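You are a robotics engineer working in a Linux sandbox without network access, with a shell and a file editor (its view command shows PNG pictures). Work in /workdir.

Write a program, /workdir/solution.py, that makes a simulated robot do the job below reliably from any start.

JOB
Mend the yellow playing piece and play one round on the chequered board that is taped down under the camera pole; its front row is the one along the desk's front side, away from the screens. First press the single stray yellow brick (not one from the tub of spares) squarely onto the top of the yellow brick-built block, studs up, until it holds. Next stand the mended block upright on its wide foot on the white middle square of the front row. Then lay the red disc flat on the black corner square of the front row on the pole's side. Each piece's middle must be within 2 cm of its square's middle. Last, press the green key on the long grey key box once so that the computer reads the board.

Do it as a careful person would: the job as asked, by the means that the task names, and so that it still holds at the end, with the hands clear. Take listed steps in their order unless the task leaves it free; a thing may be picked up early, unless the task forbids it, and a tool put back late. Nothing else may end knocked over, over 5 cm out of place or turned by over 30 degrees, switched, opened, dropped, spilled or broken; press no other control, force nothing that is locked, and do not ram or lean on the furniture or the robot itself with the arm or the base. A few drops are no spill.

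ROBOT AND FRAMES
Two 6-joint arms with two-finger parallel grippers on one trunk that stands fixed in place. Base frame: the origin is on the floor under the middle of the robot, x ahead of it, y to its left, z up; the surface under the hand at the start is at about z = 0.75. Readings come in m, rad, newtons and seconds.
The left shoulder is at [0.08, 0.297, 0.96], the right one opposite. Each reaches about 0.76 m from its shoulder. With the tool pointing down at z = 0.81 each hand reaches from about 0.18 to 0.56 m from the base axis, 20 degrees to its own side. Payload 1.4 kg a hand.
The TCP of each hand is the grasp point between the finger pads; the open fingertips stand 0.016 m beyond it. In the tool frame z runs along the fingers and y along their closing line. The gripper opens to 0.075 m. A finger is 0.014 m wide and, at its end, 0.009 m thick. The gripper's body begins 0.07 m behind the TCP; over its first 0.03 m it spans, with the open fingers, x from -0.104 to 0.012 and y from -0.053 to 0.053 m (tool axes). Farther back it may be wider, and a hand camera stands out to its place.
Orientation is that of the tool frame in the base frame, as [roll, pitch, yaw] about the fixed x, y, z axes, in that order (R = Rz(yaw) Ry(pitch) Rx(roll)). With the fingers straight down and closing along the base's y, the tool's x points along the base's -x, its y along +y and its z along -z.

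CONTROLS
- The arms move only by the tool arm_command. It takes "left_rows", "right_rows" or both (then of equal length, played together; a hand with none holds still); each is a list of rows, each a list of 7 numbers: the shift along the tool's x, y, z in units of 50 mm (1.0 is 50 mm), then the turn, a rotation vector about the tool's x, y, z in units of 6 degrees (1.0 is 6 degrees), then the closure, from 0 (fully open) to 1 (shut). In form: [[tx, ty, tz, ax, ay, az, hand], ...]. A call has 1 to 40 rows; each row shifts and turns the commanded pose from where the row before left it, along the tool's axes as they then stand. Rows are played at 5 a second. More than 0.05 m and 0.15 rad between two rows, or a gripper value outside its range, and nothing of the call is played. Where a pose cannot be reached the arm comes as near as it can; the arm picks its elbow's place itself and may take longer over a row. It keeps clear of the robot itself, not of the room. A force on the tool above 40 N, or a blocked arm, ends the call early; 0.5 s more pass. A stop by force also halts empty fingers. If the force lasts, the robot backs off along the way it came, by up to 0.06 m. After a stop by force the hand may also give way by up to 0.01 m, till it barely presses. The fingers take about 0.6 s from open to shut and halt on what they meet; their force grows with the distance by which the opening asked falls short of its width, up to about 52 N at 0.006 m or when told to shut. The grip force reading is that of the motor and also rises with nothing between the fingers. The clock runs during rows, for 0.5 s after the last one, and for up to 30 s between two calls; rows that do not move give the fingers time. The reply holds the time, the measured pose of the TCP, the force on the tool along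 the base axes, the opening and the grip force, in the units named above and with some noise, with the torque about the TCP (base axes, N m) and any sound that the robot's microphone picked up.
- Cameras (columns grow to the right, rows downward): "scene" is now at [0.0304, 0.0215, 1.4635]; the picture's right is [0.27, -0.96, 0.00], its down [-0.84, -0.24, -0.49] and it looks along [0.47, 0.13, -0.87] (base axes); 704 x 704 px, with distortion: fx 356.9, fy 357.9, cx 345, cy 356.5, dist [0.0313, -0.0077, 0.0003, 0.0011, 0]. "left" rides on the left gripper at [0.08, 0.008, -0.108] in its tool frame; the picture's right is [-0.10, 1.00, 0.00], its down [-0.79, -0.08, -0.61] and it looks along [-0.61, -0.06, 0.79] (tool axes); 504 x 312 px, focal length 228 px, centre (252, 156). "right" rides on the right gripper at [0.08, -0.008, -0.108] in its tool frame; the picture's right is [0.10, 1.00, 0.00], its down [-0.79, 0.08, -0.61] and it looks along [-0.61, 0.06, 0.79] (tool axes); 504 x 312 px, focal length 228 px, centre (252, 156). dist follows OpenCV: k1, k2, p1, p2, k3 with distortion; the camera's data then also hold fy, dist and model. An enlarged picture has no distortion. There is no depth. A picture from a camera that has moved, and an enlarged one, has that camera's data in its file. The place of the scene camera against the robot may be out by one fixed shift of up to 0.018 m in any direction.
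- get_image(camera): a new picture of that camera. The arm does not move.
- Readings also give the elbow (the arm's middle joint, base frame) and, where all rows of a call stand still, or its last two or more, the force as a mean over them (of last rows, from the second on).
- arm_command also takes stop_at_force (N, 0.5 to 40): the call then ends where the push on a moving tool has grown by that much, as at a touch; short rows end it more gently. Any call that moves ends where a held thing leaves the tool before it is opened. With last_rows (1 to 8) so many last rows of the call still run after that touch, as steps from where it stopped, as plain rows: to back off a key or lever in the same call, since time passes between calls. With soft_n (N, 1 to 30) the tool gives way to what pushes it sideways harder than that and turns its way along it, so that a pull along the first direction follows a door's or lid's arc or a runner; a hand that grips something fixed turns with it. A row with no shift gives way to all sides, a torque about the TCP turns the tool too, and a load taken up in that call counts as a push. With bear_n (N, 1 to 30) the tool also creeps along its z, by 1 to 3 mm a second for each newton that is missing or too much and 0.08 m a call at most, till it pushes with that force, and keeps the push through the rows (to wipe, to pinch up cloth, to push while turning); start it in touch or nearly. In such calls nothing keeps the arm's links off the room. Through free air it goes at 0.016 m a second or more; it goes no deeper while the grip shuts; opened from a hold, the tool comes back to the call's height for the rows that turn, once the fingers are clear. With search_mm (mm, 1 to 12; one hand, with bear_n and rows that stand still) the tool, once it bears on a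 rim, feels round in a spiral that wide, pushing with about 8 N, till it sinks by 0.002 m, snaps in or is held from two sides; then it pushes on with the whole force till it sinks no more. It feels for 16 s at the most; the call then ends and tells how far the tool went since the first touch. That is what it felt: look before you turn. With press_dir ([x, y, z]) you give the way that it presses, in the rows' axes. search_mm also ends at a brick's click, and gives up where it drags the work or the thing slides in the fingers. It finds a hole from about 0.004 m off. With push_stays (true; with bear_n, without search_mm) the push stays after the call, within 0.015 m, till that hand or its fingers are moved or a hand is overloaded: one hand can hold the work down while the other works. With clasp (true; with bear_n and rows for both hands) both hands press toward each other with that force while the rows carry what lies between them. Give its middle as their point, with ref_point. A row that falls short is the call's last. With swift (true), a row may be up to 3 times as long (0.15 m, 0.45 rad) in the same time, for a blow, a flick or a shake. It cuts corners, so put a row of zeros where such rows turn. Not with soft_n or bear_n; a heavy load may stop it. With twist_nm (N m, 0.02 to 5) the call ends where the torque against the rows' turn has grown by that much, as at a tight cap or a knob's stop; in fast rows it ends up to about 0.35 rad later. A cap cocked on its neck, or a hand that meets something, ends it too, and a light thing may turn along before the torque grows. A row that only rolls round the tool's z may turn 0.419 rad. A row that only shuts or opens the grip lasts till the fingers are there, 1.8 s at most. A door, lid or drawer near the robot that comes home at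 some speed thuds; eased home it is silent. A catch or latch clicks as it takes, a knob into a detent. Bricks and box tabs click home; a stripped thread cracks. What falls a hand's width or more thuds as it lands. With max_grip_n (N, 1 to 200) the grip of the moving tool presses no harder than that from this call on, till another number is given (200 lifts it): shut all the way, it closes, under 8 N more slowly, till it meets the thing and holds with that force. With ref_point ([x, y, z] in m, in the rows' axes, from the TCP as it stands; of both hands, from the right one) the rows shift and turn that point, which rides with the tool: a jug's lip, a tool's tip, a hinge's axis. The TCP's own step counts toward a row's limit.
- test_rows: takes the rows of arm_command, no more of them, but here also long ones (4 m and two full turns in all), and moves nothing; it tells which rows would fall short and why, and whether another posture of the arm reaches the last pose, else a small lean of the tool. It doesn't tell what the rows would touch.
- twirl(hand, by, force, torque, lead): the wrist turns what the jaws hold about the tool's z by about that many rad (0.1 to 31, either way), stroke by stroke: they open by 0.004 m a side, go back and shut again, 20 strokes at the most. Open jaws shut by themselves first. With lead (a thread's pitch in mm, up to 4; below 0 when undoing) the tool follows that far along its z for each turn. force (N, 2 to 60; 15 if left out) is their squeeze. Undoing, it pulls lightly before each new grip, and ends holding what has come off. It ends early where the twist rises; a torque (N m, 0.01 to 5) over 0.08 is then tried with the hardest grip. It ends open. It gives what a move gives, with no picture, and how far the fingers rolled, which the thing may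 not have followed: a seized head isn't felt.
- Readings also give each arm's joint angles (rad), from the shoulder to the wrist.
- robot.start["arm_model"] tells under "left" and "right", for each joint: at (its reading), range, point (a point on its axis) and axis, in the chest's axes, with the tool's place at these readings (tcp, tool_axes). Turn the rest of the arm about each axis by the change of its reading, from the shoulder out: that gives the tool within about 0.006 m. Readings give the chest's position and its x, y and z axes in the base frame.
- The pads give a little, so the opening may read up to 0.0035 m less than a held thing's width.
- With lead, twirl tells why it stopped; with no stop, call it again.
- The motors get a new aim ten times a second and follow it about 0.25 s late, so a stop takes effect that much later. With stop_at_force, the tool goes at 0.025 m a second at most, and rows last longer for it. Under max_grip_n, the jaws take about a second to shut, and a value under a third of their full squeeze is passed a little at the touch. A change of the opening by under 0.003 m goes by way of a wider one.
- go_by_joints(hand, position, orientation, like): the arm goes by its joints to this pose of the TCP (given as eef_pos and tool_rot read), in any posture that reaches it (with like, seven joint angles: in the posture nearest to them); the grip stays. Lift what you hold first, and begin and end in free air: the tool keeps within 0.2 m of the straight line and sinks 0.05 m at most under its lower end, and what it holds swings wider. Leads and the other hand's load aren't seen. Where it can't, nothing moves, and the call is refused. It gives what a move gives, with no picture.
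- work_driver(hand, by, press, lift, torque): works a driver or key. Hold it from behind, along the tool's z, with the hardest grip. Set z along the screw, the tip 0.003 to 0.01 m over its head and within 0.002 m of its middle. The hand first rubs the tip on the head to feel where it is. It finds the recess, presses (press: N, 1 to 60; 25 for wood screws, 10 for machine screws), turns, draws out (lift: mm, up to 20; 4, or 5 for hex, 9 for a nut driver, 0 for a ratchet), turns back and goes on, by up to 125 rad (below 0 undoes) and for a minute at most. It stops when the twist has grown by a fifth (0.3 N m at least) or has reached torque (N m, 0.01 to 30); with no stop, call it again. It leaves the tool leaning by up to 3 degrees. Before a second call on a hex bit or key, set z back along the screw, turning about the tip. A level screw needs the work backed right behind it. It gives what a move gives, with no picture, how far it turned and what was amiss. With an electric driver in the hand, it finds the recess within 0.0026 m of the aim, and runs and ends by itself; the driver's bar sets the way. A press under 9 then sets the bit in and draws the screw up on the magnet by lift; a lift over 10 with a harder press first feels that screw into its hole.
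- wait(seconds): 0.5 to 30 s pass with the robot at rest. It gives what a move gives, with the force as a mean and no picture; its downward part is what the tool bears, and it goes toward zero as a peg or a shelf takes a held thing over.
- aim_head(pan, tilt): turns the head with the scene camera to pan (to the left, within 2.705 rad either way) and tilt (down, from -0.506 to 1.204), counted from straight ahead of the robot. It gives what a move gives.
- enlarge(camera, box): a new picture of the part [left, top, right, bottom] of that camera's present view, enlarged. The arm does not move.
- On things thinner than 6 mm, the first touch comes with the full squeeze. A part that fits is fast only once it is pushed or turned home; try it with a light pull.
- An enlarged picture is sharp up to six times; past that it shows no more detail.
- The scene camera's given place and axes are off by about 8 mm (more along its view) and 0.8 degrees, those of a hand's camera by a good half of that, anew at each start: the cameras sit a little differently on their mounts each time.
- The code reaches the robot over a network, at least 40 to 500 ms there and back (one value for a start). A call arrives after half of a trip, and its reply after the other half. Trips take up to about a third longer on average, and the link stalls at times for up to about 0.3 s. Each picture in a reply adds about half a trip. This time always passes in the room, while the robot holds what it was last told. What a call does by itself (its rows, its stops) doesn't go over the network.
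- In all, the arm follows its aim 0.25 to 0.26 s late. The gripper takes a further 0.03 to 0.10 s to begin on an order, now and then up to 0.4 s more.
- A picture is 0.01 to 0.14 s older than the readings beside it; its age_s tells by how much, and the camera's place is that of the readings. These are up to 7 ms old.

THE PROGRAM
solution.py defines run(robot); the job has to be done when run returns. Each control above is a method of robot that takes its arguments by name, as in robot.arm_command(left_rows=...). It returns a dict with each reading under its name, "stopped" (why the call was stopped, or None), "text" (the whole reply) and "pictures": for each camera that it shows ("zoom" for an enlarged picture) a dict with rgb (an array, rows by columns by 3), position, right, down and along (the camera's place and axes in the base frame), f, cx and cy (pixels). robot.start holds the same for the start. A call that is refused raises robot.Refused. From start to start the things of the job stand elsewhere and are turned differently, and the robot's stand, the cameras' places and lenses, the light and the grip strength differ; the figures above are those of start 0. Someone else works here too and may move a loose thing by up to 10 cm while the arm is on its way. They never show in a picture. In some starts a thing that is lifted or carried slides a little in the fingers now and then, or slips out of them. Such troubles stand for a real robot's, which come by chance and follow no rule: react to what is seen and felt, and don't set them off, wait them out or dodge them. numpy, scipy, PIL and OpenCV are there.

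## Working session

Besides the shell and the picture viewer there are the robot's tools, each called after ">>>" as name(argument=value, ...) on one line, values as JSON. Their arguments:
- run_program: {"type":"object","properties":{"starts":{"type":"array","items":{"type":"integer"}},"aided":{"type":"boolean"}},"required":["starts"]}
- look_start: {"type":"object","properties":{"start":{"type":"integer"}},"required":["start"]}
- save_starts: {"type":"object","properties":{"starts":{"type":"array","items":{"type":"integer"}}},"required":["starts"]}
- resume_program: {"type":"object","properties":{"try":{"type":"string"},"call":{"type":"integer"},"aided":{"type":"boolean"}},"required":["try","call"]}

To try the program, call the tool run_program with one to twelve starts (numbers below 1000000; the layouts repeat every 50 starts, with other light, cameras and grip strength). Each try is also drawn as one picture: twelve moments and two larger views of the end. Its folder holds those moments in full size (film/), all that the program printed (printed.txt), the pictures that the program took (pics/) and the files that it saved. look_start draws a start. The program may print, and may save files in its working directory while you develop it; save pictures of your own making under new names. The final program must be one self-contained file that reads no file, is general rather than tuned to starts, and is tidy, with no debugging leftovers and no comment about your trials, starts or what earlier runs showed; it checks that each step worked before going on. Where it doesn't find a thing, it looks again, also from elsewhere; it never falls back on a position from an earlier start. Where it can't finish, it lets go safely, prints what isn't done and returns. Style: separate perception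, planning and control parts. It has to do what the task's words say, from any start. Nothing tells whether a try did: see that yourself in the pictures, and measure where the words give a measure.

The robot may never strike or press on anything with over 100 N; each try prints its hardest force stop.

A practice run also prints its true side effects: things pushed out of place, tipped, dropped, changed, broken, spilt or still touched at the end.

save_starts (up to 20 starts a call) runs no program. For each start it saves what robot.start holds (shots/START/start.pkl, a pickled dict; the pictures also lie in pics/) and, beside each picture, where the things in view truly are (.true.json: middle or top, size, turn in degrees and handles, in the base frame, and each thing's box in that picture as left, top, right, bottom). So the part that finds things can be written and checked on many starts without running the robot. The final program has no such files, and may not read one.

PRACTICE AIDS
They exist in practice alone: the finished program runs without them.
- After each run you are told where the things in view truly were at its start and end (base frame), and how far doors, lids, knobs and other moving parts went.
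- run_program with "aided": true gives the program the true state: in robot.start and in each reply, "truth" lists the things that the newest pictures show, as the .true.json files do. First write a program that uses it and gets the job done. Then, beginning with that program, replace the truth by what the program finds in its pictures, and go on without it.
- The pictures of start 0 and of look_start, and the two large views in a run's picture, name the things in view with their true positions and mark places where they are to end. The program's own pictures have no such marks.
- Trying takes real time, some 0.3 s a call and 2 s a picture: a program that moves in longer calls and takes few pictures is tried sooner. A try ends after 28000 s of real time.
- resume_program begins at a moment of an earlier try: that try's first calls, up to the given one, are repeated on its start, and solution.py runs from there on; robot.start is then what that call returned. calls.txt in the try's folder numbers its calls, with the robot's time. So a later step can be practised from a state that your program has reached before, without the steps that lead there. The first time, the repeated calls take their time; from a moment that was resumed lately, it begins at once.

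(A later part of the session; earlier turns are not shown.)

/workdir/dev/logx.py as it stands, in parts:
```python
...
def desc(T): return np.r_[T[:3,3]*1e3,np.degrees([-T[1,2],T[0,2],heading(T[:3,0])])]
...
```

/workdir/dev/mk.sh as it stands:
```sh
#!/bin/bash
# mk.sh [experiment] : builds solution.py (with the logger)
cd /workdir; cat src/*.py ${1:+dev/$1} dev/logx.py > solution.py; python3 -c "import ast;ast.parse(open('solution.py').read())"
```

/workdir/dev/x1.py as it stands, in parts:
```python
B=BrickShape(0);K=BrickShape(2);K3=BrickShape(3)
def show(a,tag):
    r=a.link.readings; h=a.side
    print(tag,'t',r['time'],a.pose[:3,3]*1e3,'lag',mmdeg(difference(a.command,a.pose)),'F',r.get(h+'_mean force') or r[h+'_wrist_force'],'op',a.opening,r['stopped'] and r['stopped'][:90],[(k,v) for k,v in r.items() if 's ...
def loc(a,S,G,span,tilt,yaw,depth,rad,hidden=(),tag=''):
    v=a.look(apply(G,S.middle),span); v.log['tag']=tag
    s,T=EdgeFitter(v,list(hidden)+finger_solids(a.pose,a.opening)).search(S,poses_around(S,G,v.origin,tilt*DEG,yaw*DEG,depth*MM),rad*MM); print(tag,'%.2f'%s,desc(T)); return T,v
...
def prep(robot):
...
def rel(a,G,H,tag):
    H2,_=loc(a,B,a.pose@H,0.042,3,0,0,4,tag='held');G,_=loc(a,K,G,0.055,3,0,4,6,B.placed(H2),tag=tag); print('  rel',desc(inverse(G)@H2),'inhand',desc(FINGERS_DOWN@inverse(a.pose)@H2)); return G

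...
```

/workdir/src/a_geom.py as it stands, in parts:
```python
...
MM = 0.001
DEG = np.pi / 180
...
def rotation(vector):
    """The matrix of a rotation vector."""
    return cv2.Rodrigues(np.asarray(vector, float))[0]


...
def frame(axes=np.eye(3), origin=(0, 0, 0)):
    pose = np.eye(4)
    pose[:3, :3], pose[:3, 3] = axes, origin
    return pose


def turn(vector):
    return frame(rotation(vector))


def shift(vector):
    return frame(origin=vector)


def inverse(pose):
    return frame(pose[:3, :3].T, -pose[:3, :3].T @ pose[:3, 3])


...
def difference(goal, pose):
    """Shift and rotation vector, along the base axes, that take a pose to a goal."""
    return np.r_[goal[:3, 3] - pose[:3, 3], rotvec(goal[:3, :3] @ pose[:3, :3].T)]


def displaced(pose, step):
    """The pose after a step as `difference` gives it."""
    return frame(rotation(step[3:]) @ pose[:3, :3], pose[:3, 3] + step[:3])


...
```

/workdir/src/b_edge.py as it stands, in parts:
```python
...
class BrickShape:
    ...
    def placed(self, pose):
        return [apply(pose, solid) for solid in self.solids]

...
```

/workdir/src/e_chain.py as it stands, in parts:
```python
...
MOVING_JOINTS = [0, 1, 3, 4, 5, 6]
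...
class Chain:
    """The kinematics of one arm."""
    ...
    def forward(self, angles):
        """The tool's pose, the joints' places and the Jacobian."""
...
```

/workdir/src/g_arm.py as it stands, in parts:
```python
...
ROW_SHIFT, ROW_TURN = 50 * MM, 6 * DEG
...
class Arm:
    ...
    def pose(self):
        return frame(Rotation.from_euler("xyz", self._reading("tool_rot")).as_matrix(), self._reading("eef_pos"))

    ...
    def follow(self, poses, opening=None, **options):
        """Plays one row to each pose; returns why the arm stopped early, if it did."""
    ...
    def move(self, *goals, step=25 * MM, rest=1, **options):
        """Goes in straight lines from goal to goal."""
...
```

>>> run_program(starts=[0], aided=true)

```text
start 0: the program ran to its end; ended at 76 s after 53 calls; force stops 0; side effects: block/cap is still touched; picture: runs/009_start0/film.png
truly, at the start (base frame, m): middle brick middle [0.296, 0.117, 0.774], turned 129.0 degrees; block middle [0.302, 0.122, 0.755], turned 129.0 degrees; front centre square top [0.479, 0.163, 0.753], turned -90.0 degrees; disc middle [0.254, 0.031, 0.753], turned -83.0 degrees; front right square top [0.479, 0.105, 0.753], turned -90.0 degrees; read key middle [0.499, -0.144, 0.782], slid to -0.0 (shut 0.0, open 0.002); top brick middle [0.27, 0.23, 0.755], turned -90.0 degrees; lower brick middle [0.296, 0.117, 0.764], turned 129.0 degrees; foot brick middle [0.29, 0.112, 0.755], turned 129.0 degrees; hint key middle [0.499, -0.178, 0.781], slid to -0.0 (shut 0.0, open 0.002); new key middle [0.499, -0.212, 0.781], slid to -0.0 (shut 0.0, open 0.002); key box middle [0.495, -0.22, 0.765], turned -90.0 degrees; save key middle [0.499, -0.246, 0.781], slid to -0.0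 (shut 0.0, open 0.002); level dial middle [0.497, -0.29, 0.788], turned to 0.0 degrees (shut 0.0, open 70.0); white wire middle [0.5, 0.5, 0.754]; camera shutter middle [0.523, 0.141, 1.225], slid to 0.022 (shut 0.0, open 0.022)
truly, at the end (base frame, m): middle brick middle [0.299, 0.116, 0.773], turned 129.0 degrees; block middle [0.306, 0.121, 0.754], turned 129.0 degrees; front centre square top [0.479, 0.163, 0.753], turned -90.0 degrees; disc middle [0.254, 0.031, 0.753], turned -83.0 degrees; front right square top [0.479, 0.105, 0.753], turned -90.0 degrees; read key middle [0.499, -0.144, 0.782], slid to -0.0 (shut 0.0, open 0.002); top brick middle [0.299, 0.116, 0.783], turned -51.0 degrees; lower brick middle [0.3, 0.116, 0.764], turned 129.0 degrees; foot brick middle [0.293, 0.111, 0.754], turned 129.0 degrees; level dial middle [0.497, -0.29, 0.788], turned to 0.0 degrees (shut 0.0, open 70.0); save key middle [0.499, -0.246, 0.781], slid to -0.0 (shut 0.0, open 0.002); new key middle [0.499, -0.212, 0.781], slid to -0.0 (shut 0.0, open 0.002); key box middle [0.495, -0.22, 0.765], turned -90.0 degrees; hint key middle [0.499, -0.178, 0.781], slid to -0.0 (shut 0.0, open 0.002); piece tray middle [0.525, -0.435, 0.761], turned -90.0 degrees; kitchen scale tare button middle [0.434, -0.675, 0.769], slid to -0.0 (shut 0.0, open 0.002)
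truly, parts that move: read key slides from 0 (shut) to 2 (open) mm: -0 at the start, -0 to -0 on the way, -0 at the end; hint key slides from 0 (shut) to 2 (open) mm: -0 at the start, -0 to -0 on the way, -0 at the end; new key slides from 0 (shut) to 2 (open) mm: -0 at the start, -0 to -0 on the way, -0 at the end; save key slides from 0 (shut) to 2 (open) mm: -0 at the start, -0 to -0 on the way, -0 at the end; level dial turns from 0 (shut) to 70 (open) degrees: 0 at the start, 0 to 0 on the way, 0 at the end; camera shutter slides from 0 (shut) to 22 (open) mm: 22 at the start, 22 to 22 on the way, 22 at the end; kitchen scale tare button slides from 0 (shut) to 2 (open) mm: -0 at the start, -0 to -0 on the way, -0 at the end
[292.6 101.6 748.2  -3.3  -0.7 -50.3]
miss [-1.4  1.1 -1.2  0.3  0.3  0.3]
hover 0.76 [292.8 101.5 748.4  -3.5  -1.2 -50.2]
  rel [ 2.1  0.4 41.7 -0.2  0.1 -0.4]
miss [-0.1  1.  -0.5 -0.   0.1 -0.2]
hover 0.76 [292.5 101.9 748.8  -3.5  -1.3 -50.1]
  rel [ 1.4 -0.5 32.9  0.1  0.   0.2]
down t 57.6 [291.2 103.7 795. ] lag [-0.3  0.9 -5.9  0.2  0.2 -0.2] F [-0.42, 0.4, 5.31] op 0.0145 None []
held 0.74 [292.6 102.2 776.4  -3.3  -2.8 -49.6]
down 0.75 [292.9 100.8 748.   -3.5  -1.1 -49.4]
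  rel [ 0.4 -0.1 28.4  1.4 -1.  -0.3] inhand [  0.9  -0.  -18.7  -0.3  -0.9   0.1]
bear 12 t 60.6 [291.5 104.  792.3] lag [-0.6  0.6 -3.2  0.1  0.2 -0.2] F [-1.1, 1.13, 11.45] op 0.0145 None []
head pan, tilt: [0.274, 1.065]
held 0.72 [292.7 102.7 773.9  -3.1  -2.6 -49.7]
down 0.75 [293.3 101.2 746.9  -3.6  -1.4 -49.4]
  rel [ 0.3 -0.1 27.1  1.2 -0.4 -0.4] inhand [  0.7  -0.  -18.5  -0.3  -0.8  -0. ]
bear 17 t 63.6 [292.2 103.8 791.4] lag [-1.3  0.8 -2.3 -0.3 -0.1 -0.2] F [-2.32, 2.28, 17.47] op 0.0145 None []
head pan, tilt: [0.274, 1.065]
held 0.72 [293.4 102.6 773.   -2.6  -2.4 -49.7]
down 0.75 [293.8 101.3 746.1  -3.3  -1.3 -49.4]
  rel [ 0.3 -0.  26.9  1.3 -0.2 -0.3] inhand [  0.8   0.  -18.5  -0.1  -0.8   0. ]
bear 22 t 66.7 [292.8 103.6 791.4] lag [-1.9  1.  -2.3 -0.5 -0.1 -0.2] F [-2.44, 2.06, 22.36] op 0.0145 None [('heard', 'pop, snap')]
head pan, tilt: [0.274, 1.065]
heard: pop, snap
held 0.72 [293.7 102.6 773.3  -2.5  -2.  -49.9]
down 0.75 [294.1 101.4 745.6  -3.3  -1.2 -49.6]
  rel [ 0.3 -0.1 27.8  1.2  0.2 -0.2] inhand [  0.4  -0.1 -18.1  -0.6  -0.5  -0.2]
bear 26 t 69.7 [293.7 103.9 790.8] lag [-2.8  0.7 -1.7 -0.8 -0.  -0.2] F [-2.47, 1.49, 26.15] op 0.0145 None []
head pan, tilt: [0.274, 1.065]
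held 0.72 [295.  102.6 772.   -2.5  -2.5 -49.9]
down 0.75 [295.2 101.8 744.9  -3.7  -1.9 -49.7]
  rel [ 1.2 -0.1 27.1  1.3  0.5 -0.2] inhand [  1.1  -0.1 -18.8  -0.4  -1.1  -0.2]
bear 30 t 72.7 [294.4 104.  789.8] lag [-3.5  0.6 -0.7 -1.  -0.1 -0.2] F [-2.8, 1.93, 29.81] op 0.0145 None []
head pan, tilt: [0.274, 1.065]
held 0.69 [295.3 103.3 771.8  -1.8  -2.1 -49.4]
down 0.73 [295.7 102.  744.1  -3.5  -1.5 -49.6]
  rel [ 0.4 -0.  27.8  1.6  0.9  0.2] inhand [  0.4  -0.  -18.   -0.4  -0.4   0.2]
up t 75.7 [294.8 104.1 792.9] lag [-0.4 -0.1 26.9  0.1  0.2  0.1] F [1.3, -1.1, 11.0] op 0.0145 None []
held 0.71 [295.8 103.3 774.9  -1.8  -2.4 -49.8]
up 0.76 [296.3 102.2 746.9  -2.8  -1.4 -49.7]
  rel [ 0.2 -0.1 28.   1.4  0.1 -0.1] inhand [  0.4  -0.1 -18.   -0.3  -0.4  -0.1]
```

```bash
cd /workdir/dev; cat > t2.py <<'EOF'
import sys,pickle,glob
exec(''.join(open(f).read() for f in sorted(glob.glob('/workdir/src/*.py'))))
np.set_printoptions(precision=1,suppress=True,linewidth=220)
D=pickle.load(open(glob.glob('/workdir/runs/%03d_*'%int(sys.argv[1]))[0]+'/log.pkl','rb')); s=D['start']; C=Chain(s,'left')
def P(r): return frame(Rotation.from_euler('xyz',r['left_tool_rot']).as_matrix(),r['left_eef_pos'])
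cmd=P(s); prev=None; A=[];Bq=[]
for l in D['log']:
    if l['kind']!='move' or 'left_rows' not in l['args']: continue
    for row in l['args']['left_rows']: cmd=cmd@frame(rotation(np.array(row[3:6])*ROW_TURN),np.array(row[:3])*ROW_SHIFT)
    r=l['r']; T=P(r)
    if r['stopped']: cmd=T
    q=np.array(r['left_joint angles'])[MOVING_JOINTS]; J=C.forward(q)[2]; lag=np.linalg.solve(J,difference(cmd,T))
    tau=J.T@np.r_[r['left_wrist_force'],r['left_moment']]
    print('%5.1f %2d'%(r['time'],len(l['args']['left_rows'])),T[:3,3]*1e3,'lag',lag*1e3,'moved',np.linalg.solve(J,difference(T,prev))*1e3 if prev is not None else '','tau',tau*10); prev=T
    A.append(lag);Bq.append(tau)
A=np.array(A);Bq=np.array(Bq)
np.set_printoptions(precision=3)
print([np.polyfit(A[:,j],Bq[:,j],1) for j in range(6)])
EOF
python3 t2.py 8 | tail -42
```

```text
 14.8  7 [267.8 218.6 780.4] lag [ 2.5  7.6  3.8 -2.4  6.4  1.5] moved [-3.4 10.2 -6.9  3.   9.2  5.2] tau [-0.1 -3.4 -4.6 -1.3  0.1 -0.4]
 16.7  7 [267.4 219.9 781.1] lag [ 4.5 10.7  0.9 -3.9  7.8  8.3] moved [ -2.5  -8.1   6.4   0.4   0.4 -14.4] tau [-2.1 -3.1 -2.1  0.9  2.2 -0.9]
 18.7  7 [268.5 219.3 780.9] lag [ 3.5  9.9  0.9 -1.3  3.5  3.1] moved [ 3.   4.  -3.2 -3.9  5.7 11.9] tau [ 0.4 -2.5 -1.3  1.   0.4 -0.5]
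 21.1  7 [265.2 220.5 772.8] lag [ 2.5  5.1 -0.9 -1.4  5.   2. ] moved [ -4.2  22.5  20.6 -40.4  -9.9  -6.2] tau [-0.8 -0.   3.6  2.5  0.7 -0.3]
 23.1  7 [266.6 220.4 774.8] lag [ 2.2  8.5 -1.3 -5.7  4.6  6.3] moved [-0.8 -8.6 -1.2  4.3  1.9 -5.5] tau [-0.5  3.6 10.5  6.3 -0.2  0.6]
 25.0  7 [269.1 218.9 774.6] lag [ 4.1  8.9  2.2 -2.   7.2  7.3] moved [-2.1  3.1 -4.  -7.9 -2.8  3.4] tau [-2.2 -5.7 -3.4  0.9  2.5 -0.6]
 27.0  7 [266.2 220.2 773.5] lag [ 0.6  6.5  1.  -0.9  3.8  5.5] moved [5.5 3.3 4.7 2.2 5.7 2.9] tau [-2.6 -0.1  3.8  3.5  2.2 -0.4]
 28.9 12 [266.9 220.5 765.4] lag [-0.  0. -0.  0.  0. -0.] moved [ -3.6  33.4   7.3 -42.5  -1.3  -1.5] tau [  1.1  -5.6 -10.   -4.1  -0.5  -0.4]
 29.9  2 [265.6 221.  765.4] lag [-1.6 -9.1 -1.4  4.2 -1.  -1.3] moved [ 1.6  0.8 -0.5  6.   1.   1.3] tau [-1.5  1.5 -3.4 -3.7  0.2 -0.7]
 31.1  2 [265.8 221.5 765.4] lag [ 0.9 -9.1 -1.4  4.2 -1.  -0.9] moved [-2.4 -0.   0.   0.  -0.  -0.4] tau [ 2.  -3.1 -7.  -3.8 -0.9 -0.3]
 32.4  4 [262.6 223.2 813.8] lag [ -0.8  -9.6 -10.2   2.3  -2.4  -1. ] moved [   1.6 -155.7  -83.2  250.1    1.5    0.2] tau [-0.   6.8  8.7  1.6 -1.2  0.5]
 35.0  8 [301.  111.6 826.5] lag [  0.3   6.4 -10.3   5.7  -3.3   2.4] moved [  96.   367.1 -611.5  296.3    4.6  757.7] tau [-2.7  6.3 15.5  9.3  1.6 -0.9]
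 38.1  2 [290.4 109.7 806.9] lag [  1.6 -17.8   8.3 -13.5  -5.4   4.5] moved [   1.9    3.6   85.9 -113.2  -43.1   11.3] tau [  0.1  -1.6 -10.9  -8.4   0.6  -0.5]
 40.0  7 [294.2 103.4 815.5] lag [  1.3   0.7  10.8 -11.4  -0.9   4.2] moved [  1.9 -35.1   5.5 -16.6  -9.4   5.5] tau [ 1.1 -2.7 -1.   1.  -0.6 -0.4]
 42.0  7 [290.8 106.1 810.8] lag [ -0.8   5.    8.7 -11.2   0.3   1.9] moved [ 1.8 14.3  4.3  2.1  2.9  1.6] tau [-4.3  0.4  4.8  4.   1.5 -0.7]
 43.9  7 [290.7 107.8 808.8] lag [ 1.7  3.9  4.2 -8.5  2.6  0.4] moved [-4.6  5.3  2.5 -2.5 -1.1 -0.7] tau [-0.5  0.7  7.2  6.2 -0.4  0.3]
 45.9  7 [292.2 106.7 810.7] lag [ 2.3  7.7  2.8 -6.   1.4  0.9] moved [ 1.9 -4.9 -2.9  0.2  3.5 -2.1] tau [-4.3 -3.8 -2.4  0.6  2.6 -1.3]
 47.4  2 [292.2 106.  803.4] lag [  0.2   0.4   9.1 -13.1  -1.8   2.4] moved [  6.7  20.    5.3 -23.7  12.   11.7] tau [-3.4 -4.7 -9.7 -5.4  1.9 -1.2]
 49.3  7 [291.6 105.6 802.3] lag [-0.4  7.9  3.6 -7.6 -1.8  1.7] moved [  0.9  -6.9  14.6 -18.6  -1.7   3. ] tau [-2.8 -3.6 -0.   2.6  1.3 -0.7]
 51.3  7 [291.3 105.7 800.9] lag [ 1.8  6.3  3.8 -7.   3.8  0.1] moved [-2.9  9.  -5.9  4.9 -5.6  1. ] tau [-1.7 -8.5 -7.9 -0.9  0.7 -0.9]
 53.2  7 [292.1 106.5 801.6] lag [ 2.8  7.2  4.1 -7.5  1.8  4.1] moved [ 1.3 -2.4  0.2  1.1  7.6 -5.6] tau [-3.6 -3.5 -2.3  0.8  1.7 -0.9]
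 55.2  7 [291.7 105.3 801.4] lag [ 0.1  6.2  6.  -7.6 -1.5  1.4] moved [ 3.6  1.8 -1.8 -0.4  1.3  6.6] tau [ 0.1 -8.1 -4.9  1.  -0.3  0.2]
 56.7  2 [291.6 105.3 801.4] lag [ -1.7   3.3   7.4 -10.2  -2.2  -2.6] moved [ 0.2 -0.2  0.4 -0.1  0.   0.2] tau [-1.4 -4.7  0.2  3.3  0.4 -0.2]
 58.7  7 [291.6 106.2 799.2] lag [ 2.   6.6  4.7 -6.4  2.6  0.1] moved [ -5.4   0.3   9.9 -13.9  -7.   -5.4] tau [ 0.5 -6.3 -3.3  1.  -0.3 -0.4]
 60.6  7 [291.2 106.7 799.3] lag [  3.2   6.8   6.2 -10.1   2.3   3.4] moved [ 2.5  2.9 -4.   7.3  5.1 -0.5] tau [-1.3 -4.8 -2.3  1.3  0.9 -0.6]
 62.6  7 [290.4 105.7 798.6] lag [ 1.   7.   4.4 -8.   0.9 -3.7] moved [ 3.4  0.   3.1 -5.6  1.1 10.4] tau [-0.6 -4.7  0.3  3.3  0.4 -0.5]
 64.6  7 [290.8 106.2 799.8] lag [  1.1  10.5   3.8 -10.3   3.2   2.4] moved [ -2.3  -3.2  -1.    4.3  -3.7 -13.3] tau [-1.1 -2.7  0.1  2.4  0.5 -0.2]
 65.9  2 [289.2 107.8 800. ] lag [-0.6  5.  -5.  -6.3  2.   4. ] moved [-1.   6.9 -8.7 19.   0.1  2.9] tau [-1.4  6.9 13.7  7.3  0.7 -0.3]
 67.9  7 [295.1 104.7 801.5] lag [ 2.   9.1  2.1 -4.6  0.1  3.2] moved [ -3.2   1.  -12.1  -8.    4.    4.9] tau [-2.1 -3.7 -2.3  0.4  1.2 -0.4]
 69.9  7 [291.7 106.  799.7] lag [ 3.1  7.6  6.8 -9.7  1.5 -1.1] moved [ 1.6  5.9  2.2  6.5 -3.5  3.4] tau [-2.8 -3.6 -2.7  0.   1.1 -0.5]
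 71.8  7 [291.2 106.9 799.4] lag [ 3.2 10.   4.  -9.3  1.7  4.6] moved [  0.9  -4.1   7.6  -5.5   1.3 -10. ] tau [-1.7 -0.9  0.5  1.3 -0.  -0.1]
 73.8  7 [291.3 106.2 799.8] lag [ 2.2 12.7  2.9 -9.4  0.8  3.2] moved [ 1.1 -0.3 -1.7  0.6  1.1  7.1] tau [-1.2 -6.5 -5.3 -0.3  0.7 -0.9]
 75.9  6 [291.4 106.1 797.2] lag [  2.4  13.8   3.2 -10.8   0.8   3.4] moved [ 0.   6.7  2.5 -9.1  0.   0. ] tau [-0.2 -4.5 -2.4  1.2 -0.1 -0.2]
 78.6  7 [291.9 105.8 795. ] lag [  3.   14.5   6.1 -14.4   0.8   4. ] moved [-0.3  7.1 -0.2 -6.8 -0.  -0.3] tau [-0.2 -6.  -5.  -0.4  0.2 -0.6]
 81.1  6 [291.7 105.6 794.5] lag [  1.   21.5   7.6 -22.3  -2.2   2. ] moved [ 2.3  0.7  1.3 -2.6  3.   2.3] tau [  0.3 -13.4  -9.5   0.3   0.3  -0.9]
 83.9  7 [291.4 105.6 793.9] lag [  0.7  28.4   8.5 -30.2  -2.2   1.7] moved [ 0.6  0.8  1.8 -2.6  0.   0.6] tau [ -2.7 -13.5  -6.6   3.2   0.9  -0.5]
 86.5  6 [291.7 105.4 792.5] lag [  1.1  31.8  11.2 -36.3  -2.2   2.1] moved [-0.1  4.5 -0.1 -4.3 -0.  -0.1] tau [  1.1 -20.5  -9.2   5.1  -0.2   0.1]
 89.2  6 [291.7 105.4 792.2] lag [  1.4  38.8  13.6 -45.7  -2.2   2.4] moved [-0.   0.7  0.3 -1.1  0.  -0. ] tau [ -2.6 -25.8 -12.5   5.5   1.1  -0.3]
 92.2  7 [291.7 105.4 791.9] lag [  1.1  45.2  16.9 -56.1  -3.3   2.1] moved [ 0.6  1.4 -0.6 -0.   1.2  0.6] tau [  1.3 -28.8  -9.1  10.4  -0.1  -0.4]
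 95.3  7 [291.6 105.2 791.7] lag [ -0.2  52.6  19.2 -65.5  -5.4   0.8] moved [ 1.6  0.4  0.4 -1.1  2.   1.6] tau [  0.9 -33.1 -16.5   6.8  -0.   -0.4]
 98.5  8 [287.1 109.3 798.4] lag [ -0.   -5.  -11.   -0.9  -6.2   1. ] moved [ -0.2 -15.3  -4.6  43.1   0.8  -0.2] tau [-0.2  3.2  0.3 -2.2 -0.1 -0.2]
[array([-5.646, -0.095]), array([-53.69 ,  -0.022]), array([-72.503,   0.056]), array([-10.704,   0.036]), array([3.845, 0.062]), array([-3.009, -0.035])]
```

```bash
cd /workdir/dev; cat > x2.py <<'EOF'
def creep(a,goal,tol=0.35*MM,n=10):
    stuck=np.zeros(6); out=[]
    for i in range(n):
        J=a.chain.forward(a.angles)[2]; d=difference(goal,a.pose); out.append(np.round(np.hypot(*d[:2])*1e3,1))
        if np.hypot(*d[:2])<tol and abs(d[2])<1.2*MM and np.linalg.norm(d[3:])<0.012: break
        e=np.linalg.solve(J,d); p=a.pose
        push=0.8*e+np.clip(e*stuck,-.003,.003)
        a.follow([displaced(a.command,J@push)])
        moved=np.linalg.solve(J,difference(a.pose,p)); stuck=np.where(moved*np.sign(e)<0.3*abs(e),stuck+1,0)
    print('creep',[float(o) for o in out])
def run(robot):
    a,G,H=prep(robot)
    for dx,dy,dw,dt in((1,0,0,0),(-1.6,0,0,0),(2.3,0,0,0),(0,1,0,0),(0,-1.6,0,0),(0,2.3,0,0),(0,0,4,0),(0,0,8,0),(0,0,0,3)):
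        print('---',dx,dy,dw,dt)
        goal=G@shift([dx*MM,dy*MM,0.0288+0.004])@turn([0,dt*DEG,dw*DEG])@inverse(H); a.move(shift(Z*0.008)@goal,goal,step=0.005); creep(a,goal)
        G,_=loc(a,K,G,0.055,0,0,4,4,B.placed(a.pose@H),tag='hover'); print('  rel',desc(inverse(G)@a.pose@H))
        a.move(shift(-G[:3,2]*0.012)@a.command,step=0.002,rest=2); show(a,'down')
        G,_=loc(a,K,G,0.055,0,0,4,4,B.placed(a.pose@H),tag='down'); print('  rel',desc(inverse(G)@a.pose@H))
        if dt==0: a.move(shift(G[:3,2]*0.024)@a.command,step=0.005); G,_=loc(a,K,G,0.055,0,3,4,6,B.placed(a.pose@H),tag='up')
    for i in range(16):
        a.move(shift(-G[:3,2]*0.003)@a.command,step=0.0015,rest=2); show(a,'down')
        if a.link.readings.get('heard'): break
    G=rel(a,G,H,'snap')
    a.move(shift(Z*0.025)@a.pose,step=0.005); show(a,'up'); G=rel(a,a.pose@H@shift([0,0,-0.0288]),H,'up')
EOF
cat x0.py x2.py > x1.py; ./mk.sh x1.py
```

```text
(no output)
```

>>> run_program(starts=[0], aided=true)

```text
start 0: the program ran to its end; ended at 163 s after 140 calls; force stops 0; side effects: block/cap is still touched; picture: runs/010_start0/film.png
truly, at the start (base frame, m): middle brick middle [0.296, 0.117, 0.774], turned 129.0 degrees; block middle [0.302, 0.122, 0.755], turned 129.0 degrees; front centre square top [0.479, 0.163, 0.753], turned -90.0 degrees; disc middle [0.254, 0.031, 0.753], turned -83.0 degrees; front right square top [0.479, 0.105, 0.753], turned -90.0 degrees; read key middle [0.499, -0.144, 0.782], slid to -0.0 (shut 0.0, open 0.002); top brick middle [0.27, 0.23, 0.755], turned -90.0 degrees; lower brick middle [0.296, 0.117, 0.764], turned 129.0 degrees; foot brick middle [0.29, 0.112, 0.755], turned 129.0 degrees; hint key middle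 [0.499, -0.178, 0.781], slid to -0.0 (shut 0.0, open 0.002); new key middle [0.499, -0.212, 0.781], slid to -0.0 (shut 0.0, open 0.002); key box middle [0.495, -0.22, 0.765], turned -90.0 degrees; save key middle [0.499, -0.246, 0.781], slid to -0.0 (shut 0.0, open 0.002); level dial middle [0.497, -0.29, 0.788], turned to 0.0 degrees (shut 0.0, open 70.0); white wire middle [0.5, 0.5, 0.754]; camera shutter middle [0.523, 0.141, 1.225], slid to 0.022 (shut 0.0, open 0.022)
truly, at the end (base frame, m): middle brick middle [0.279, 0.135, 0.774], turned 131.0 degrees; block middle [0.285, 0.141, 0.755], turned 131.0 degrees; front centre square top [0.479, 0.163, 0.753], turned -90.0 degrees; disc middle [0.254, 0.031, 0.753], turned -83.0 degrees; front right square top [0.479, 0.105, 0.753], turned -90.0 degrees; read key middle [0.499, -0.144, 0.782], slid to -0.0 (shut 0.0, open 0.002); top brick middle [0.279, 0.135, 0.798], turned -50.0 degrees; lower brick middle [0.279, 0.135, 0.764], turned 131.0 degrees; foot brick middle [0.273, 0.13, 0.755], turned 131.0 degrees; level dial middle [0.497, -0.29, 0.788], turned to 0.0 degrees (shut 0.0, open 70.0); save key middle [0.499, -0.246, 0.781], slid to -0.0 (shut 0.0, open 0.002); new key middle [0.499, -0.212, 0.781], slid to -0.0 (shut 0.0, open 0.002); key box middle [0.495, -0.22, 0.765], turned -90.0 degrees; hint key middle [0.499, -0.178, 0.781], slid to -0.0 (shut 0.0, open 0.002); piece tray middle [0.525, -0.435, 0.761], turned -90.0 degrees; kitchen scale tare button middle [0.434, -0.675, 0.769], slid to -0.0 (shut 0.0, open 0.002)
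truly, parts that move: read key slides from 0 (shut) to 2 (open) mm: -0 at the start, -0 to -0 on the way, -0 at the end; hint key slides from 0 (shut) to 2 (open) mm: -0 at the start, -0 to -0 on the way, -0 at the end; new key slides from 0 (shut) to 2 (open) mm: -0 at the start, -0 to -0 on the way, -0 at the end; save key slides from 0 (shut) to 2 (open) mm: -0 at the start, -0 to -0 on the way, -0 at the end; level dial turns from 0 (shut) to 70 (open) degrees: 0 at the start, 0 to 0 on the way, 0 at the end; camera shutter slides from 0 (shut) to 22 (open) mm: 22 at the start, 22 to 22 on the way, 22 at the end; kitchen scale tare button slides from 0 (shut) to 2 (open) mm: -0 at the start, -0 to -0 on the way, -0 at the end
0.61, 0.19, 5.12] op 0.0144 None []
down 0.77 [278.9 116.2 748.1  -3.6  -1.1 -49.6]
  rel [ 2.8  1.3 28.9  0.1 -0.4  4.3]
up 0.75 [277.4 118.8 749.6  -3.4  -1.3 -47.7]
--- 0 0 8 0
creep [1.9, 0.8, 1.1, 1.6, 1.1, 1.2, 0.2]
hover 0.76 [277.3 118.2 749.   -3.4  -1.4 -48.1]
  rel [-0.3  0.6 32.9  0.   0.   8.4]
down t 134.8 [276.7 121.3 794.7] lag [ 3.  -2.6 -5.4 -0.6 -0.5 -0.6] F [-2.69, 2.58, 4.97] op 0.0144 None []
down 0.76 [278.3 118.2 748.4  -3.2  -1.1 -48.3]
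  rel [-0.1 -0.2 29.   0.2 -0.3  8.5]
up 0.75 [276.2 119.4 749.4  -3.4  -1.3 -48.2]
--- 0 0 0 3
creep [0.8, 0.5, 0.7, 0.4, 0.2]
hover 0.74 [275.2 120.3 748.3  -3.3  -1.1 -48. ]
  rel [ 1.   0.1 33.4  0.1  3.1 -0.3]
down t 144.8 [275.4 122.2 793.2] lag [ 1.1 -0.2 -6.9 -0.2 -0.4 -0.3] F [-0.63, 1.13, 5.34] op 0.0144 None []
down 0.74 [275.7 119.9 747.2  -3.4  -0.9 -48. ]
  rel [ 0.4 -0.  28.6  0.3  3.1 -0.3]
down t 146.5 [275.5 122.  792.3] lag [ 1.  -0.2 -9.  -0.3 -0.3 -0.3] F [-2.11, 1.91, 7.33] op 0.0144 None []
down t 147.9 [275.5 122.  791.9] lag [  1.1  -0.3 -11.6  -0.3  -0.3  -0.3] F [-2.09, 2.43, 9.9] op 0.0144 None []
down t 149.3 [275.6 121.9 791.6] lag [  1.   -0.4 -14.3  -0.3  -0.3  -0.3] F [-2.63, 2.58, 11.79] op 0.0144 None []
down t 150.6 [275.7 122.  791.2] lag [  1.   -0.7 -16.9  -0.3  -0.3  -0.3] F [-2.88, 2.7, 13.59] op 0.0144 None []
down t 152.0 [275.9 121.7 791.2] lag [  0.8  -0.6 -19.9  -0.6  -0.6  -0.2] F [-2.38, 2.46, 15.26] op 0.0144 None []
down t 153.3 [275.9 121.7 790.8] lag [  0.9  -0.8 -22.5  -0.6  -0.6  -0.2] F [-2.5, 2.56, 16.88] op 0.0144 None []
down t 154.7 [276.2 121.4 790.3] lag [  0.6  -0.6 -25.   -0.8  -0.6  -0.2] F [-2.54, 2.39, 19.49] op 0.0144 None []
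down t 156.1 [276.4 121.4 790. ] lag [  0.5  -0.8 -27.7  -0.9  -0.6  -0.2] F [-1.83, 1.67, 21.58] op 0.0144 None []
down t 157.4 [276.4 121.3 789.8] lag [  0.5  -0.9 -30.5  -0.9  -0.6  -0.2] F [-2.1, 1.81, 23.01] op 0.0144 None []
down t 158.8 [276.4 121.6 789.3] lag [  0.5  -1.4 -33.   -1.   -0.5  -0.2] F [-2.43, 2.22, 25.43] op 0.0144 None [('heard', 'pop')]
held 0.75 [276.6 120.9 771.8  -0.2   0.6 -49.1]
snap 0.76 [276.3 120.  744.4  -3.   -0.6 -48.3]
  rel [ 0.7  0.1 27.4  1.   3.  -0.7] inhand [  0.8   0.1 -17.5   0.8  -0.3   0. ]
up t 162.9 [273.8 124.1 808.6] lag [ 2.6 -2.5  5.7 -0.7 -0.8 -0.3] F [1.0, 0.9, -2.4] op 0.0144 None []
held 0.69 [273.9 123.2 790.4  -0.1   1.5 -48.9]
up 0.75 [274.6 121.6 749.   -3.3  -1.3 -48.2]
  rel [ 0.7 -0.4 41.5  0.1  4.2 -0.7] inhand [  1.3  -0.1 -18.2   0.3  -0.8  -0.2]
```

```bash
cd /workdir/dev; grep -v '^hover\|^up 0\|^down 0' ../runs/010_start0/printed.txt | sed -n '12,200p' | cut -c1-170 | head -60
```

```text
  rel [ 0.8  1.3 32.9  0.2 -0.1 -0.1]
--- 1 0 0 0
creep [2.3, 0.8, 0.6, 1.1, 1.5, 0.5, 0.9, 0.8, 1.4, 0.9]
  rel [ 0.6 -1.6 32.  -0.1 -0.  -0.1]
down t 66.6 [292.4 104.  793.8] lag [-0.5  0.5 -8.  -0.   0.2 -0. ] F [-1.03, 1.06, 5.47] op 0.0144 None []
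  rel [ 0.5 -0.2 28.7 -0.2 -0.8 -1.1]
--- -1.6 0 0 0
creep [0.3, 0.5, 0.2]
  rel [-1.5 -0.4 33.5  0.1  0.5  0.2]
down t 75.0 [287.9 107.2 794. ] lag [-0.2  0.8 -8.2 -0.1  0.  -0.1] F [-0.83, 0.55, 6.1] op 0.0144 None []
  rel [ 0.1 -0.1 28.8 -0.   1.   0.4]
--- 2.3 0 0 0
creep [0.7, 0.9, 1.2, 0.6, 0.0]
  rel [ 2.   0.4 32.7 -0.   0.4  0.1]
down t 84.7 [286.7 108.3 794.4] lag [-0.4  0.8 -6.9  0.1  0.1 -0.1] F [-0.15, 0.26, 5.09] op 0.0144 None []
  rel [ 3.3  0.6 29.   0.3 -0.1  0. ]
--- 0 1 0 0
creep [1.5, 1.1, 0.9, 1.0, 0.9, 2.3, 2.8, 0.9, 0.3]
  rel [-0.8  1.3 33.2 -0.2 -0.5  0.4]
down t 97.5 [282.6 114.1 793.5] lag [-0.4 -0.2 -7.6 -0.   0.1 -0.1] F [-0.73, 1.16, 5.29] op 0.0144 None []
  rel [ 0.1  0.3 28.   0.1 -0.2  0.4]
--- 0 -1.6 0 0
creep [0.3, 0.3]
  rel [-0.2 -0.4 34.6  0.1 -0.2  0.4]
down t 104.8 [280.2 113.7 793.4] lag [-0.1 -0.2 -6.7  0.  -0.1 -0.4] F [0.24, 0.68, 5.87] op 0.0144 None []
  rel [ 0.1 -0.4 28.   0.2 -0.5  0.5]
--- 0 2.3 0 0
creep [2.1, 0.6, 0.2]
  rel [ 0.5  1.3 32.7 -0.   0.7 -0. ]
down t 113.0 [282.  116.7 793.3] lag [ 0.3  1.1 -7.8 -0.1  0.2 -0.1] F [-1.42, 0.79, 6.07] op 0.0144 None []
  rel [-0.3  0.1 28.1  0.3  0.2  1.3]
--- 0 0 4 0
creep [1.3, 0.8, 0.6, 0.8, 0.9, 0.2]
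  rel [-0.8  0.7 33.6 -0.3 -0.3  4.1]
down t 123.5 [280.3 118.5 794.4] lag [-0.4  1.  -6.2  0.   0.   0. ] F [-0.61, 0.19, 5.12] op 0.0144 None []
  rel [ 2.8  1.3 28.9  0.1 -0.4  4.3]
--- 0 0 8 0
creep [1.9, 0.8, 1.1, 1.6, 1.1, 1.2, 0.2]
  rel [-0.3  0.6 32.9  0.   0.   8.4]
down t 134.8 [276.7 121.3 794.7] lag [ 3.  -2.6 -5.4 -0.6 -0.5 -0.6] F [-2.69, 2.58, 4.97] op 0.0144 None []
  rel [-0.1 -0.2 29.   0.2 -0.3  8.5]
--- 0 0 0 3
creep [0.8, 0.5, 0.7, 0.4, 0.2]
  rel [ 1.   0.1 33.4  0.1  3.1 -0.3]
down t 144.8 [275.4 122.2 793.2] lag [ 1.1 -0.2 -6.9 -0.2 -0.4 -0.3] F [-0.63, 1.13, 5.34] op 0.0144 None []
  rel [ 0.4 -0.  28.6  0.3  3.1 -0.3]
down t 146.5 [275.5 122.  792.3] lag [ 1.  -0.2 -9.  -0.3 -0.3 -0.3] F [-2.11, 1.91, 7.33] op 0.0144 None []
down t 147.9 [275.5 122.  791.9] lag [  1.1  -0.3 -11.6  -0.3  -0.3  -0.3] F [-2.09, 2.43, 9.9] op 0.0144 None []
down t 149.3 [275.6 121.9 791.6] lag [  1.   -0.4 -14.3  -0.3  -0.3  -0.3] F [-2.63, 2.58, 11.79] op 0.0144 None []
down t 150.6 [275.7 122.  791.2] lag [  1.   -0.7 -16.9  -0.3  -0.3  -0.3] F [-2.88, 2.7, 13.59] op 0.0144 None []
down t 152.0 [275.9 121.7 791.2] lag [  0.8  -0.6 -19.9  -0.6  -0.6  -0.2] F [-2.38, 2.46, 15.26] op 0.0144 None []
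down t 153.3 [275.9 121.7 790.8] lag [  0.9  -0.8 -22.5  -0.6  -0.6  -0.2] F [-2.5, 2.56, 16.88] op 0.0144 None []
down t 154.7 [276.2 121.4 790.3] lag [  0.6  -0.6 -25.   -0.8  -0.6  -0.2] F [-2.54, 2.39, 19.49] op 0.0144 None []
down t 156.1 [276.4 121.4 790. ] lag [  0.5  -0.8 -27.7  -0.9  -0.6  -0.2] F [-1.83, 1.67, 21.58] op 0.0144 None []
down t 157.4 [276.4 121.3 789.8] lag [  0.5  -0.9 -30.5  -0.9  -0.6  -0.2] F [-2.1, 1.81, 23.01] op 0.0144 None []
down t 158.8 [276.4 121.6 789.3] lag [  0.5  -1.4 -33.   -1.   -0.5  -0.2] F [-2.43, 2.22, 25.43] op 0.0144 None [('heard', 'pop')]
held 0.75 [276.6 120.9 771.8  -0.2   0.6 -49.1]
snap 0.76 [276.3 120.  744.4  -3.   -0.6 -48.3]
  rel [ 0.7  0.1 27.4  1.   3.  -0.7] inhand [  0.8   0.1 -17.5   0.8  -0.3   0. ]
up t 162.9 [273.8 124.1 808.6] lag [ 2.6 -2.5  5.7 -0.7 -0.8 -0.3] F [1.0, 0.9, -2.4] op 0.0144 None []
```

```bash
cd /workdir; cat > dev/lay.py <<'EOF'
import json,glob,numpy as np
def layout(i):
    T={}
    for f in glob.glob(f'/workdir/shots/{i}/pics/*.true.json'):
        for t in json.load(open(f))['things']: T[t['name']]=t
    return T
if __name__=='__main__':
  for i in range(40):
    T=layout(i); c=lambda n:np.array(T[n].get('centre',T[n].get('top')))[:2]*1e3 if n in T else np.array([np.nan]*2)
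    r=lambda p,s:np.hypot(p[0]-60,p[1]-300*s)
    b,k,d,q=c('top brick'),c('middle brick'),c('disc'),c('front centre square'); q2=c('front right square')
    print('%2d brick %3.0f %4.0f r%3.0f | block %3.0f %4.0f y%4.0f r%3.0f/%3.0f | disc %3.0f %4.0f r%3.0f/%3.0f | sq %3.0f %4.0f r%3.0f/%3.0f  r%3.0f/%3.0f | bk %3.0f kd %3.0f'%(i,*b,r(b,1),*k,T['middle brick']['yaw'],r(k,1),r(k,-1),*d,r(d,1),r(d,-1),*q,r(q,1),r(q,-1),r(q2,1),r(q2,-1),np.linalg.norm(b-k),np.linalg.norm(k-d)))
EOF
python3 dev/lay.py
cd dev; python3 - <<'EOF'
s=open('x2.py').read(); s=s[:s.index('def run(robot)')]
open('x2.py','w').write(s+'''
def run(robot):
    a,G,H=prep(robot)
    for attempt,extra in enumerate((0,2,4)):
        print('=== attempt',attempt)
        for it in range(3):
            goal=G@shift([0,0,0.0288+0.004])@inverse(H); creep(a,goal,0.6*MM,5)
            G,_=loc(a,K,G,0.055,0,3,4,4,B.placed(a.pose@H),tag='hover'); d=desc(inverse(G)@a.pose@H); print('  rel',d)
            if np.hypot(*d[:2])<1: break
        a.move(shift(-G[:3,2]*0.015)@a.command,step=0.002,rest=2); show(a,'down'); G=rel(a,G,H,'down')
        left=None
        for i in range(20):
            a.move(shift(-G[:3,2]*0.004)@a.command,step=0.002,rest=2); r=a.link.readings; print(round(r['left_mean force'][2],1),r.get('heard',''),end='; ')
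            if r.get('heard') and left is None: left=extra
            if left==0 or r['left_mean force'][2]>33: break
            if left: left-=1
        print(); G=rel(a,G,H,'snap')
        a.move(shift(-Z*0.004)@a.pose,step=0.005); show(a,'unload'); G=rel(a,G,H,'unload')
        a.move(shift(Z*0.025)@a.pose,step=0.005); show(a,'up'); G=rel(a,shift(Z*0.01)@G,H,'up')
        if (inverse(G)@a.pose@H)[2,3]<0.0305: print('HOLDS'); break
''')
EOF
cat x0.py x2.py > x1.py; ./mk.sh x1.py
```

```text
 0 brick 270  230 r221 | block 296  117 y 129 r299/479 | disc 254   31 r332/384 | sq 479  163 r441/624  r462/583 | bk 116 kd  96
 1 brick 270  230 r221 | block 368  158 y-154 r339/552 | disc 221  -52 r387/296 | sq 479  163 r441/624  r462/583 | bk 122 kd 256
 2 brick 320  180 r286 | block 187   55 y 100 r276/377 | disc 338 -135 r516/323 | sq 529  113 r505/625  r529/588 | bk 183 kd 243
 3 brick 320  230 r269 | block 264  198 y -85 r228/538 | disc 290 -208 r558/248 | sq 529  163 r489/659  r508/620 | bk  64 kd 407
 4 brick 370  230 r318 | block 322   -4 y  64 r401/395 | disc 386   -8 r448/438 | sq 579  163 r537/696  r554/658 | bk 239 kd  64
 5 brick 370  180 r332 | block 449    4 y-139 r489/494 | disc 425  -70 r520/431 | sq 579  113 r552/663  r574/629 | bk 193 kd  78
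 6 brick 370  130 r354 | block 364   82 y  55 r374/488 | disc 333  -30 r428/384 | sq 579   63 r571/633  r597/602 | bk  48 kd 116
 7 brick 270  180 r242 | block 274  119 y  59 r280/470 | disc 211  -46 r378/295 | sq 479  113 r459/588  r485/549 | bk  61 kd 177
 8 brick 320  130 r311 | block 401   35 y  83 r432/478 | disc 375  -52 r472/401 | sq 529   63 r525/593  r554/559 | bk 125 kd  91
 9 brick 320  130 r311 | block 276  -55 y-140 r416/327 | disc 291 -302 r645/231 | sq 529   63 r525/593  r554/559 | bk 190 kd 247
10 brick 320  130 r311 | block 248   31 y-116 r328/381 | disc 431 -277 r686/372 | sq 529   63 r525/593  r554/559 | bk 122 kd 358
11 brick 566  184 r519 | block 448  105 y-102 r434/561 | disc 316   76 r340/455 | sq 666  -12 r682/671  r666/617 | bk 142 kd 135
12 brick 270  130 r270 | block 339   13 y 179 r400/419 | disc 305 -185 r543/271 | sq 479   63 r481/554  r512/518 | bk 136 kd 201
13 brick 320  130 r311 | block 227  104 y -56 r257/437 | disc 219 -104 r434/252 | sq 529   63 r525/593  r554/559 | bk  97 kd 208
14 brick 320  180 r286 | block 378  158 y  58 r348/558 | disc 271 -103 r455/289 | sq 529  113 r505/625  r529/588 | bk  62 kd 282
15 brick 320  180 r286 | block 372  127 y 119 r357/529 | disc 375 -155 r553/347 | sq 529  113 r505/625  r529/588 | bk  74 kd 282
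16 brick 320  230 r269 | block 260   23 y  58 r342/380 | disc 373 -100 r508/371 | sq 529  163 r489/659  r508/620 | bk 216 kd 167
17 brick 320  180 r286 | block 236  126 y 166 r247/461 | disc 354 -123 r515/343 | sq 529  113 r505/625  r529/588 | bk 100 kd 276
18 brick 370  180 r332 | block 292  -41 y  87 r412/348 | disc 453 -168 r611/415 | sq 579  113 r552/663  r574/629 | bk 234 kd 205
19 brick 320  130 r311 | block 232  -44 y -89 r385/308 | disc 211 -139 r464/221 | sq 529   63 r525/593  r554/559 | bk 195 kd  97
20 brick 270  130 r270 | block 330  -52 y -55 r444/367 | disc 279 -218 r562/234 | sq 479   63 r481/554  r512/518 | bk 192 kd 174
21 brick 370  180 r332 | block 335   70 y -39 r359/461 | disc 285 -169 r520/260 | sq 579  113 r552/663  r574/629 | bk 115 kd 244
22 brick 320  180 r286 | block 233   75 y-175 r284/413 | disc 357  -11 r430/414 | sq 529  113 r505/625  r529/588 | bk 136 kd 151
23 brick 420  180 r379 | block 333  130 y-110 r322/509 | disc 345 -139 r523/327 | sq 629  113 r599/703  r620/671 | bk 100 kd 269
24 brick 566  184 r519 | block 451  239 y-158 r396/666 | disc 267  -77 r430/304 | sq 666  -12 r682/671  r666/617 | bk 127 kd 366
25 brick 370  180 r332 | block 286   71 y  24 r322/434 | disc 266  -74 r427/306 | sq 579  113 r552/663  r574/629 | bk 138 kd 146
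26 brick 370  230 r318 | block 435   31 y-101 r462/500 | disc 332 -163 r537/305 | sq 579  163 r537/696  r554/658 | bk 209 kd 220
27 brick 270  230 r221 | block 233  209 y -74 r195/538 | disc 269  -17 r380/352 | sq 479  163 r441/624  r462/583 | bk  43 kd 229
28 brick 320  180 r286 | block 407   23 y -99 r444/474 | disc 273 -164 r511/253 | sq 529  113 r505/625  r529/588 | bk 179 kd 230
29 brick 320  230 r269 | block 305   49 y -67 r351/426 | disc 365  -55 r468/391 | sq 529  163 r489/659  r508/620 | bk 182 kd 120
30 brick 320  180 r286 | block 249   27 y  37 r332/378 | disc 424  -50 r505/442 | sq 529  113 r505/625  r529/588 | bk 169 kd 191
31 brick 370  230 r318 | block 297   75 y -15 r327/444 | disc 367   33 r407/453 | sq 579  163 r537/696  r554/658 | bk 171 kd  82
32 brick 566  184 r519 | block 399  205 y 150 r352/608 | disc 489    1 r523/524 | sq 666  -12 r682/671  r666/617 | bk 168 kd 223
33 brick 320  230 r269 | block 261  193 y 130 r228/532 | disc 254  -37 r389/327 | sq 529  163 r489/659  r508/620 | bk  70 kd 230
34 brick 320  230 r269 | block 181   87 y 115 r245/405 | disc 334  -24 r424/389 | sq 529  163 r489/659  r508/620 | bk 199 kd 189
35 brick 320  180 r286 | block 370  -28 y  84 r451/412 | disc 261 -201 r540/224 | sq 529  113 r505/625  r529/588 | bk 214 kd 204
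36 brick 270  230 r221 | block 363  143 y-117 r341/537 | disc 266 -168 r511/245 | sq 479  163 r441/624  r462/583 | bk 127 kd 326
37 brick 370  180 r332 | block 335  -61 y-168 r454/364 | disc 434  -11 r486/473 | sq 579  113 r552/663  r574/629 | bk 244 kd 111
38 brick 370  130 r354 | block 238   -6 y  56 r354/344 | disc 315 -265 r620/257 | sq 579   63 r571/633  r597/602 | bk 190 kd 270
39 brick 370  180 r332 | block 276   87 y-112 r303/443 | disc 401 -151 r565/372 | sq 579  113 r552/663  r574/629 | bk 132 kd 269
```

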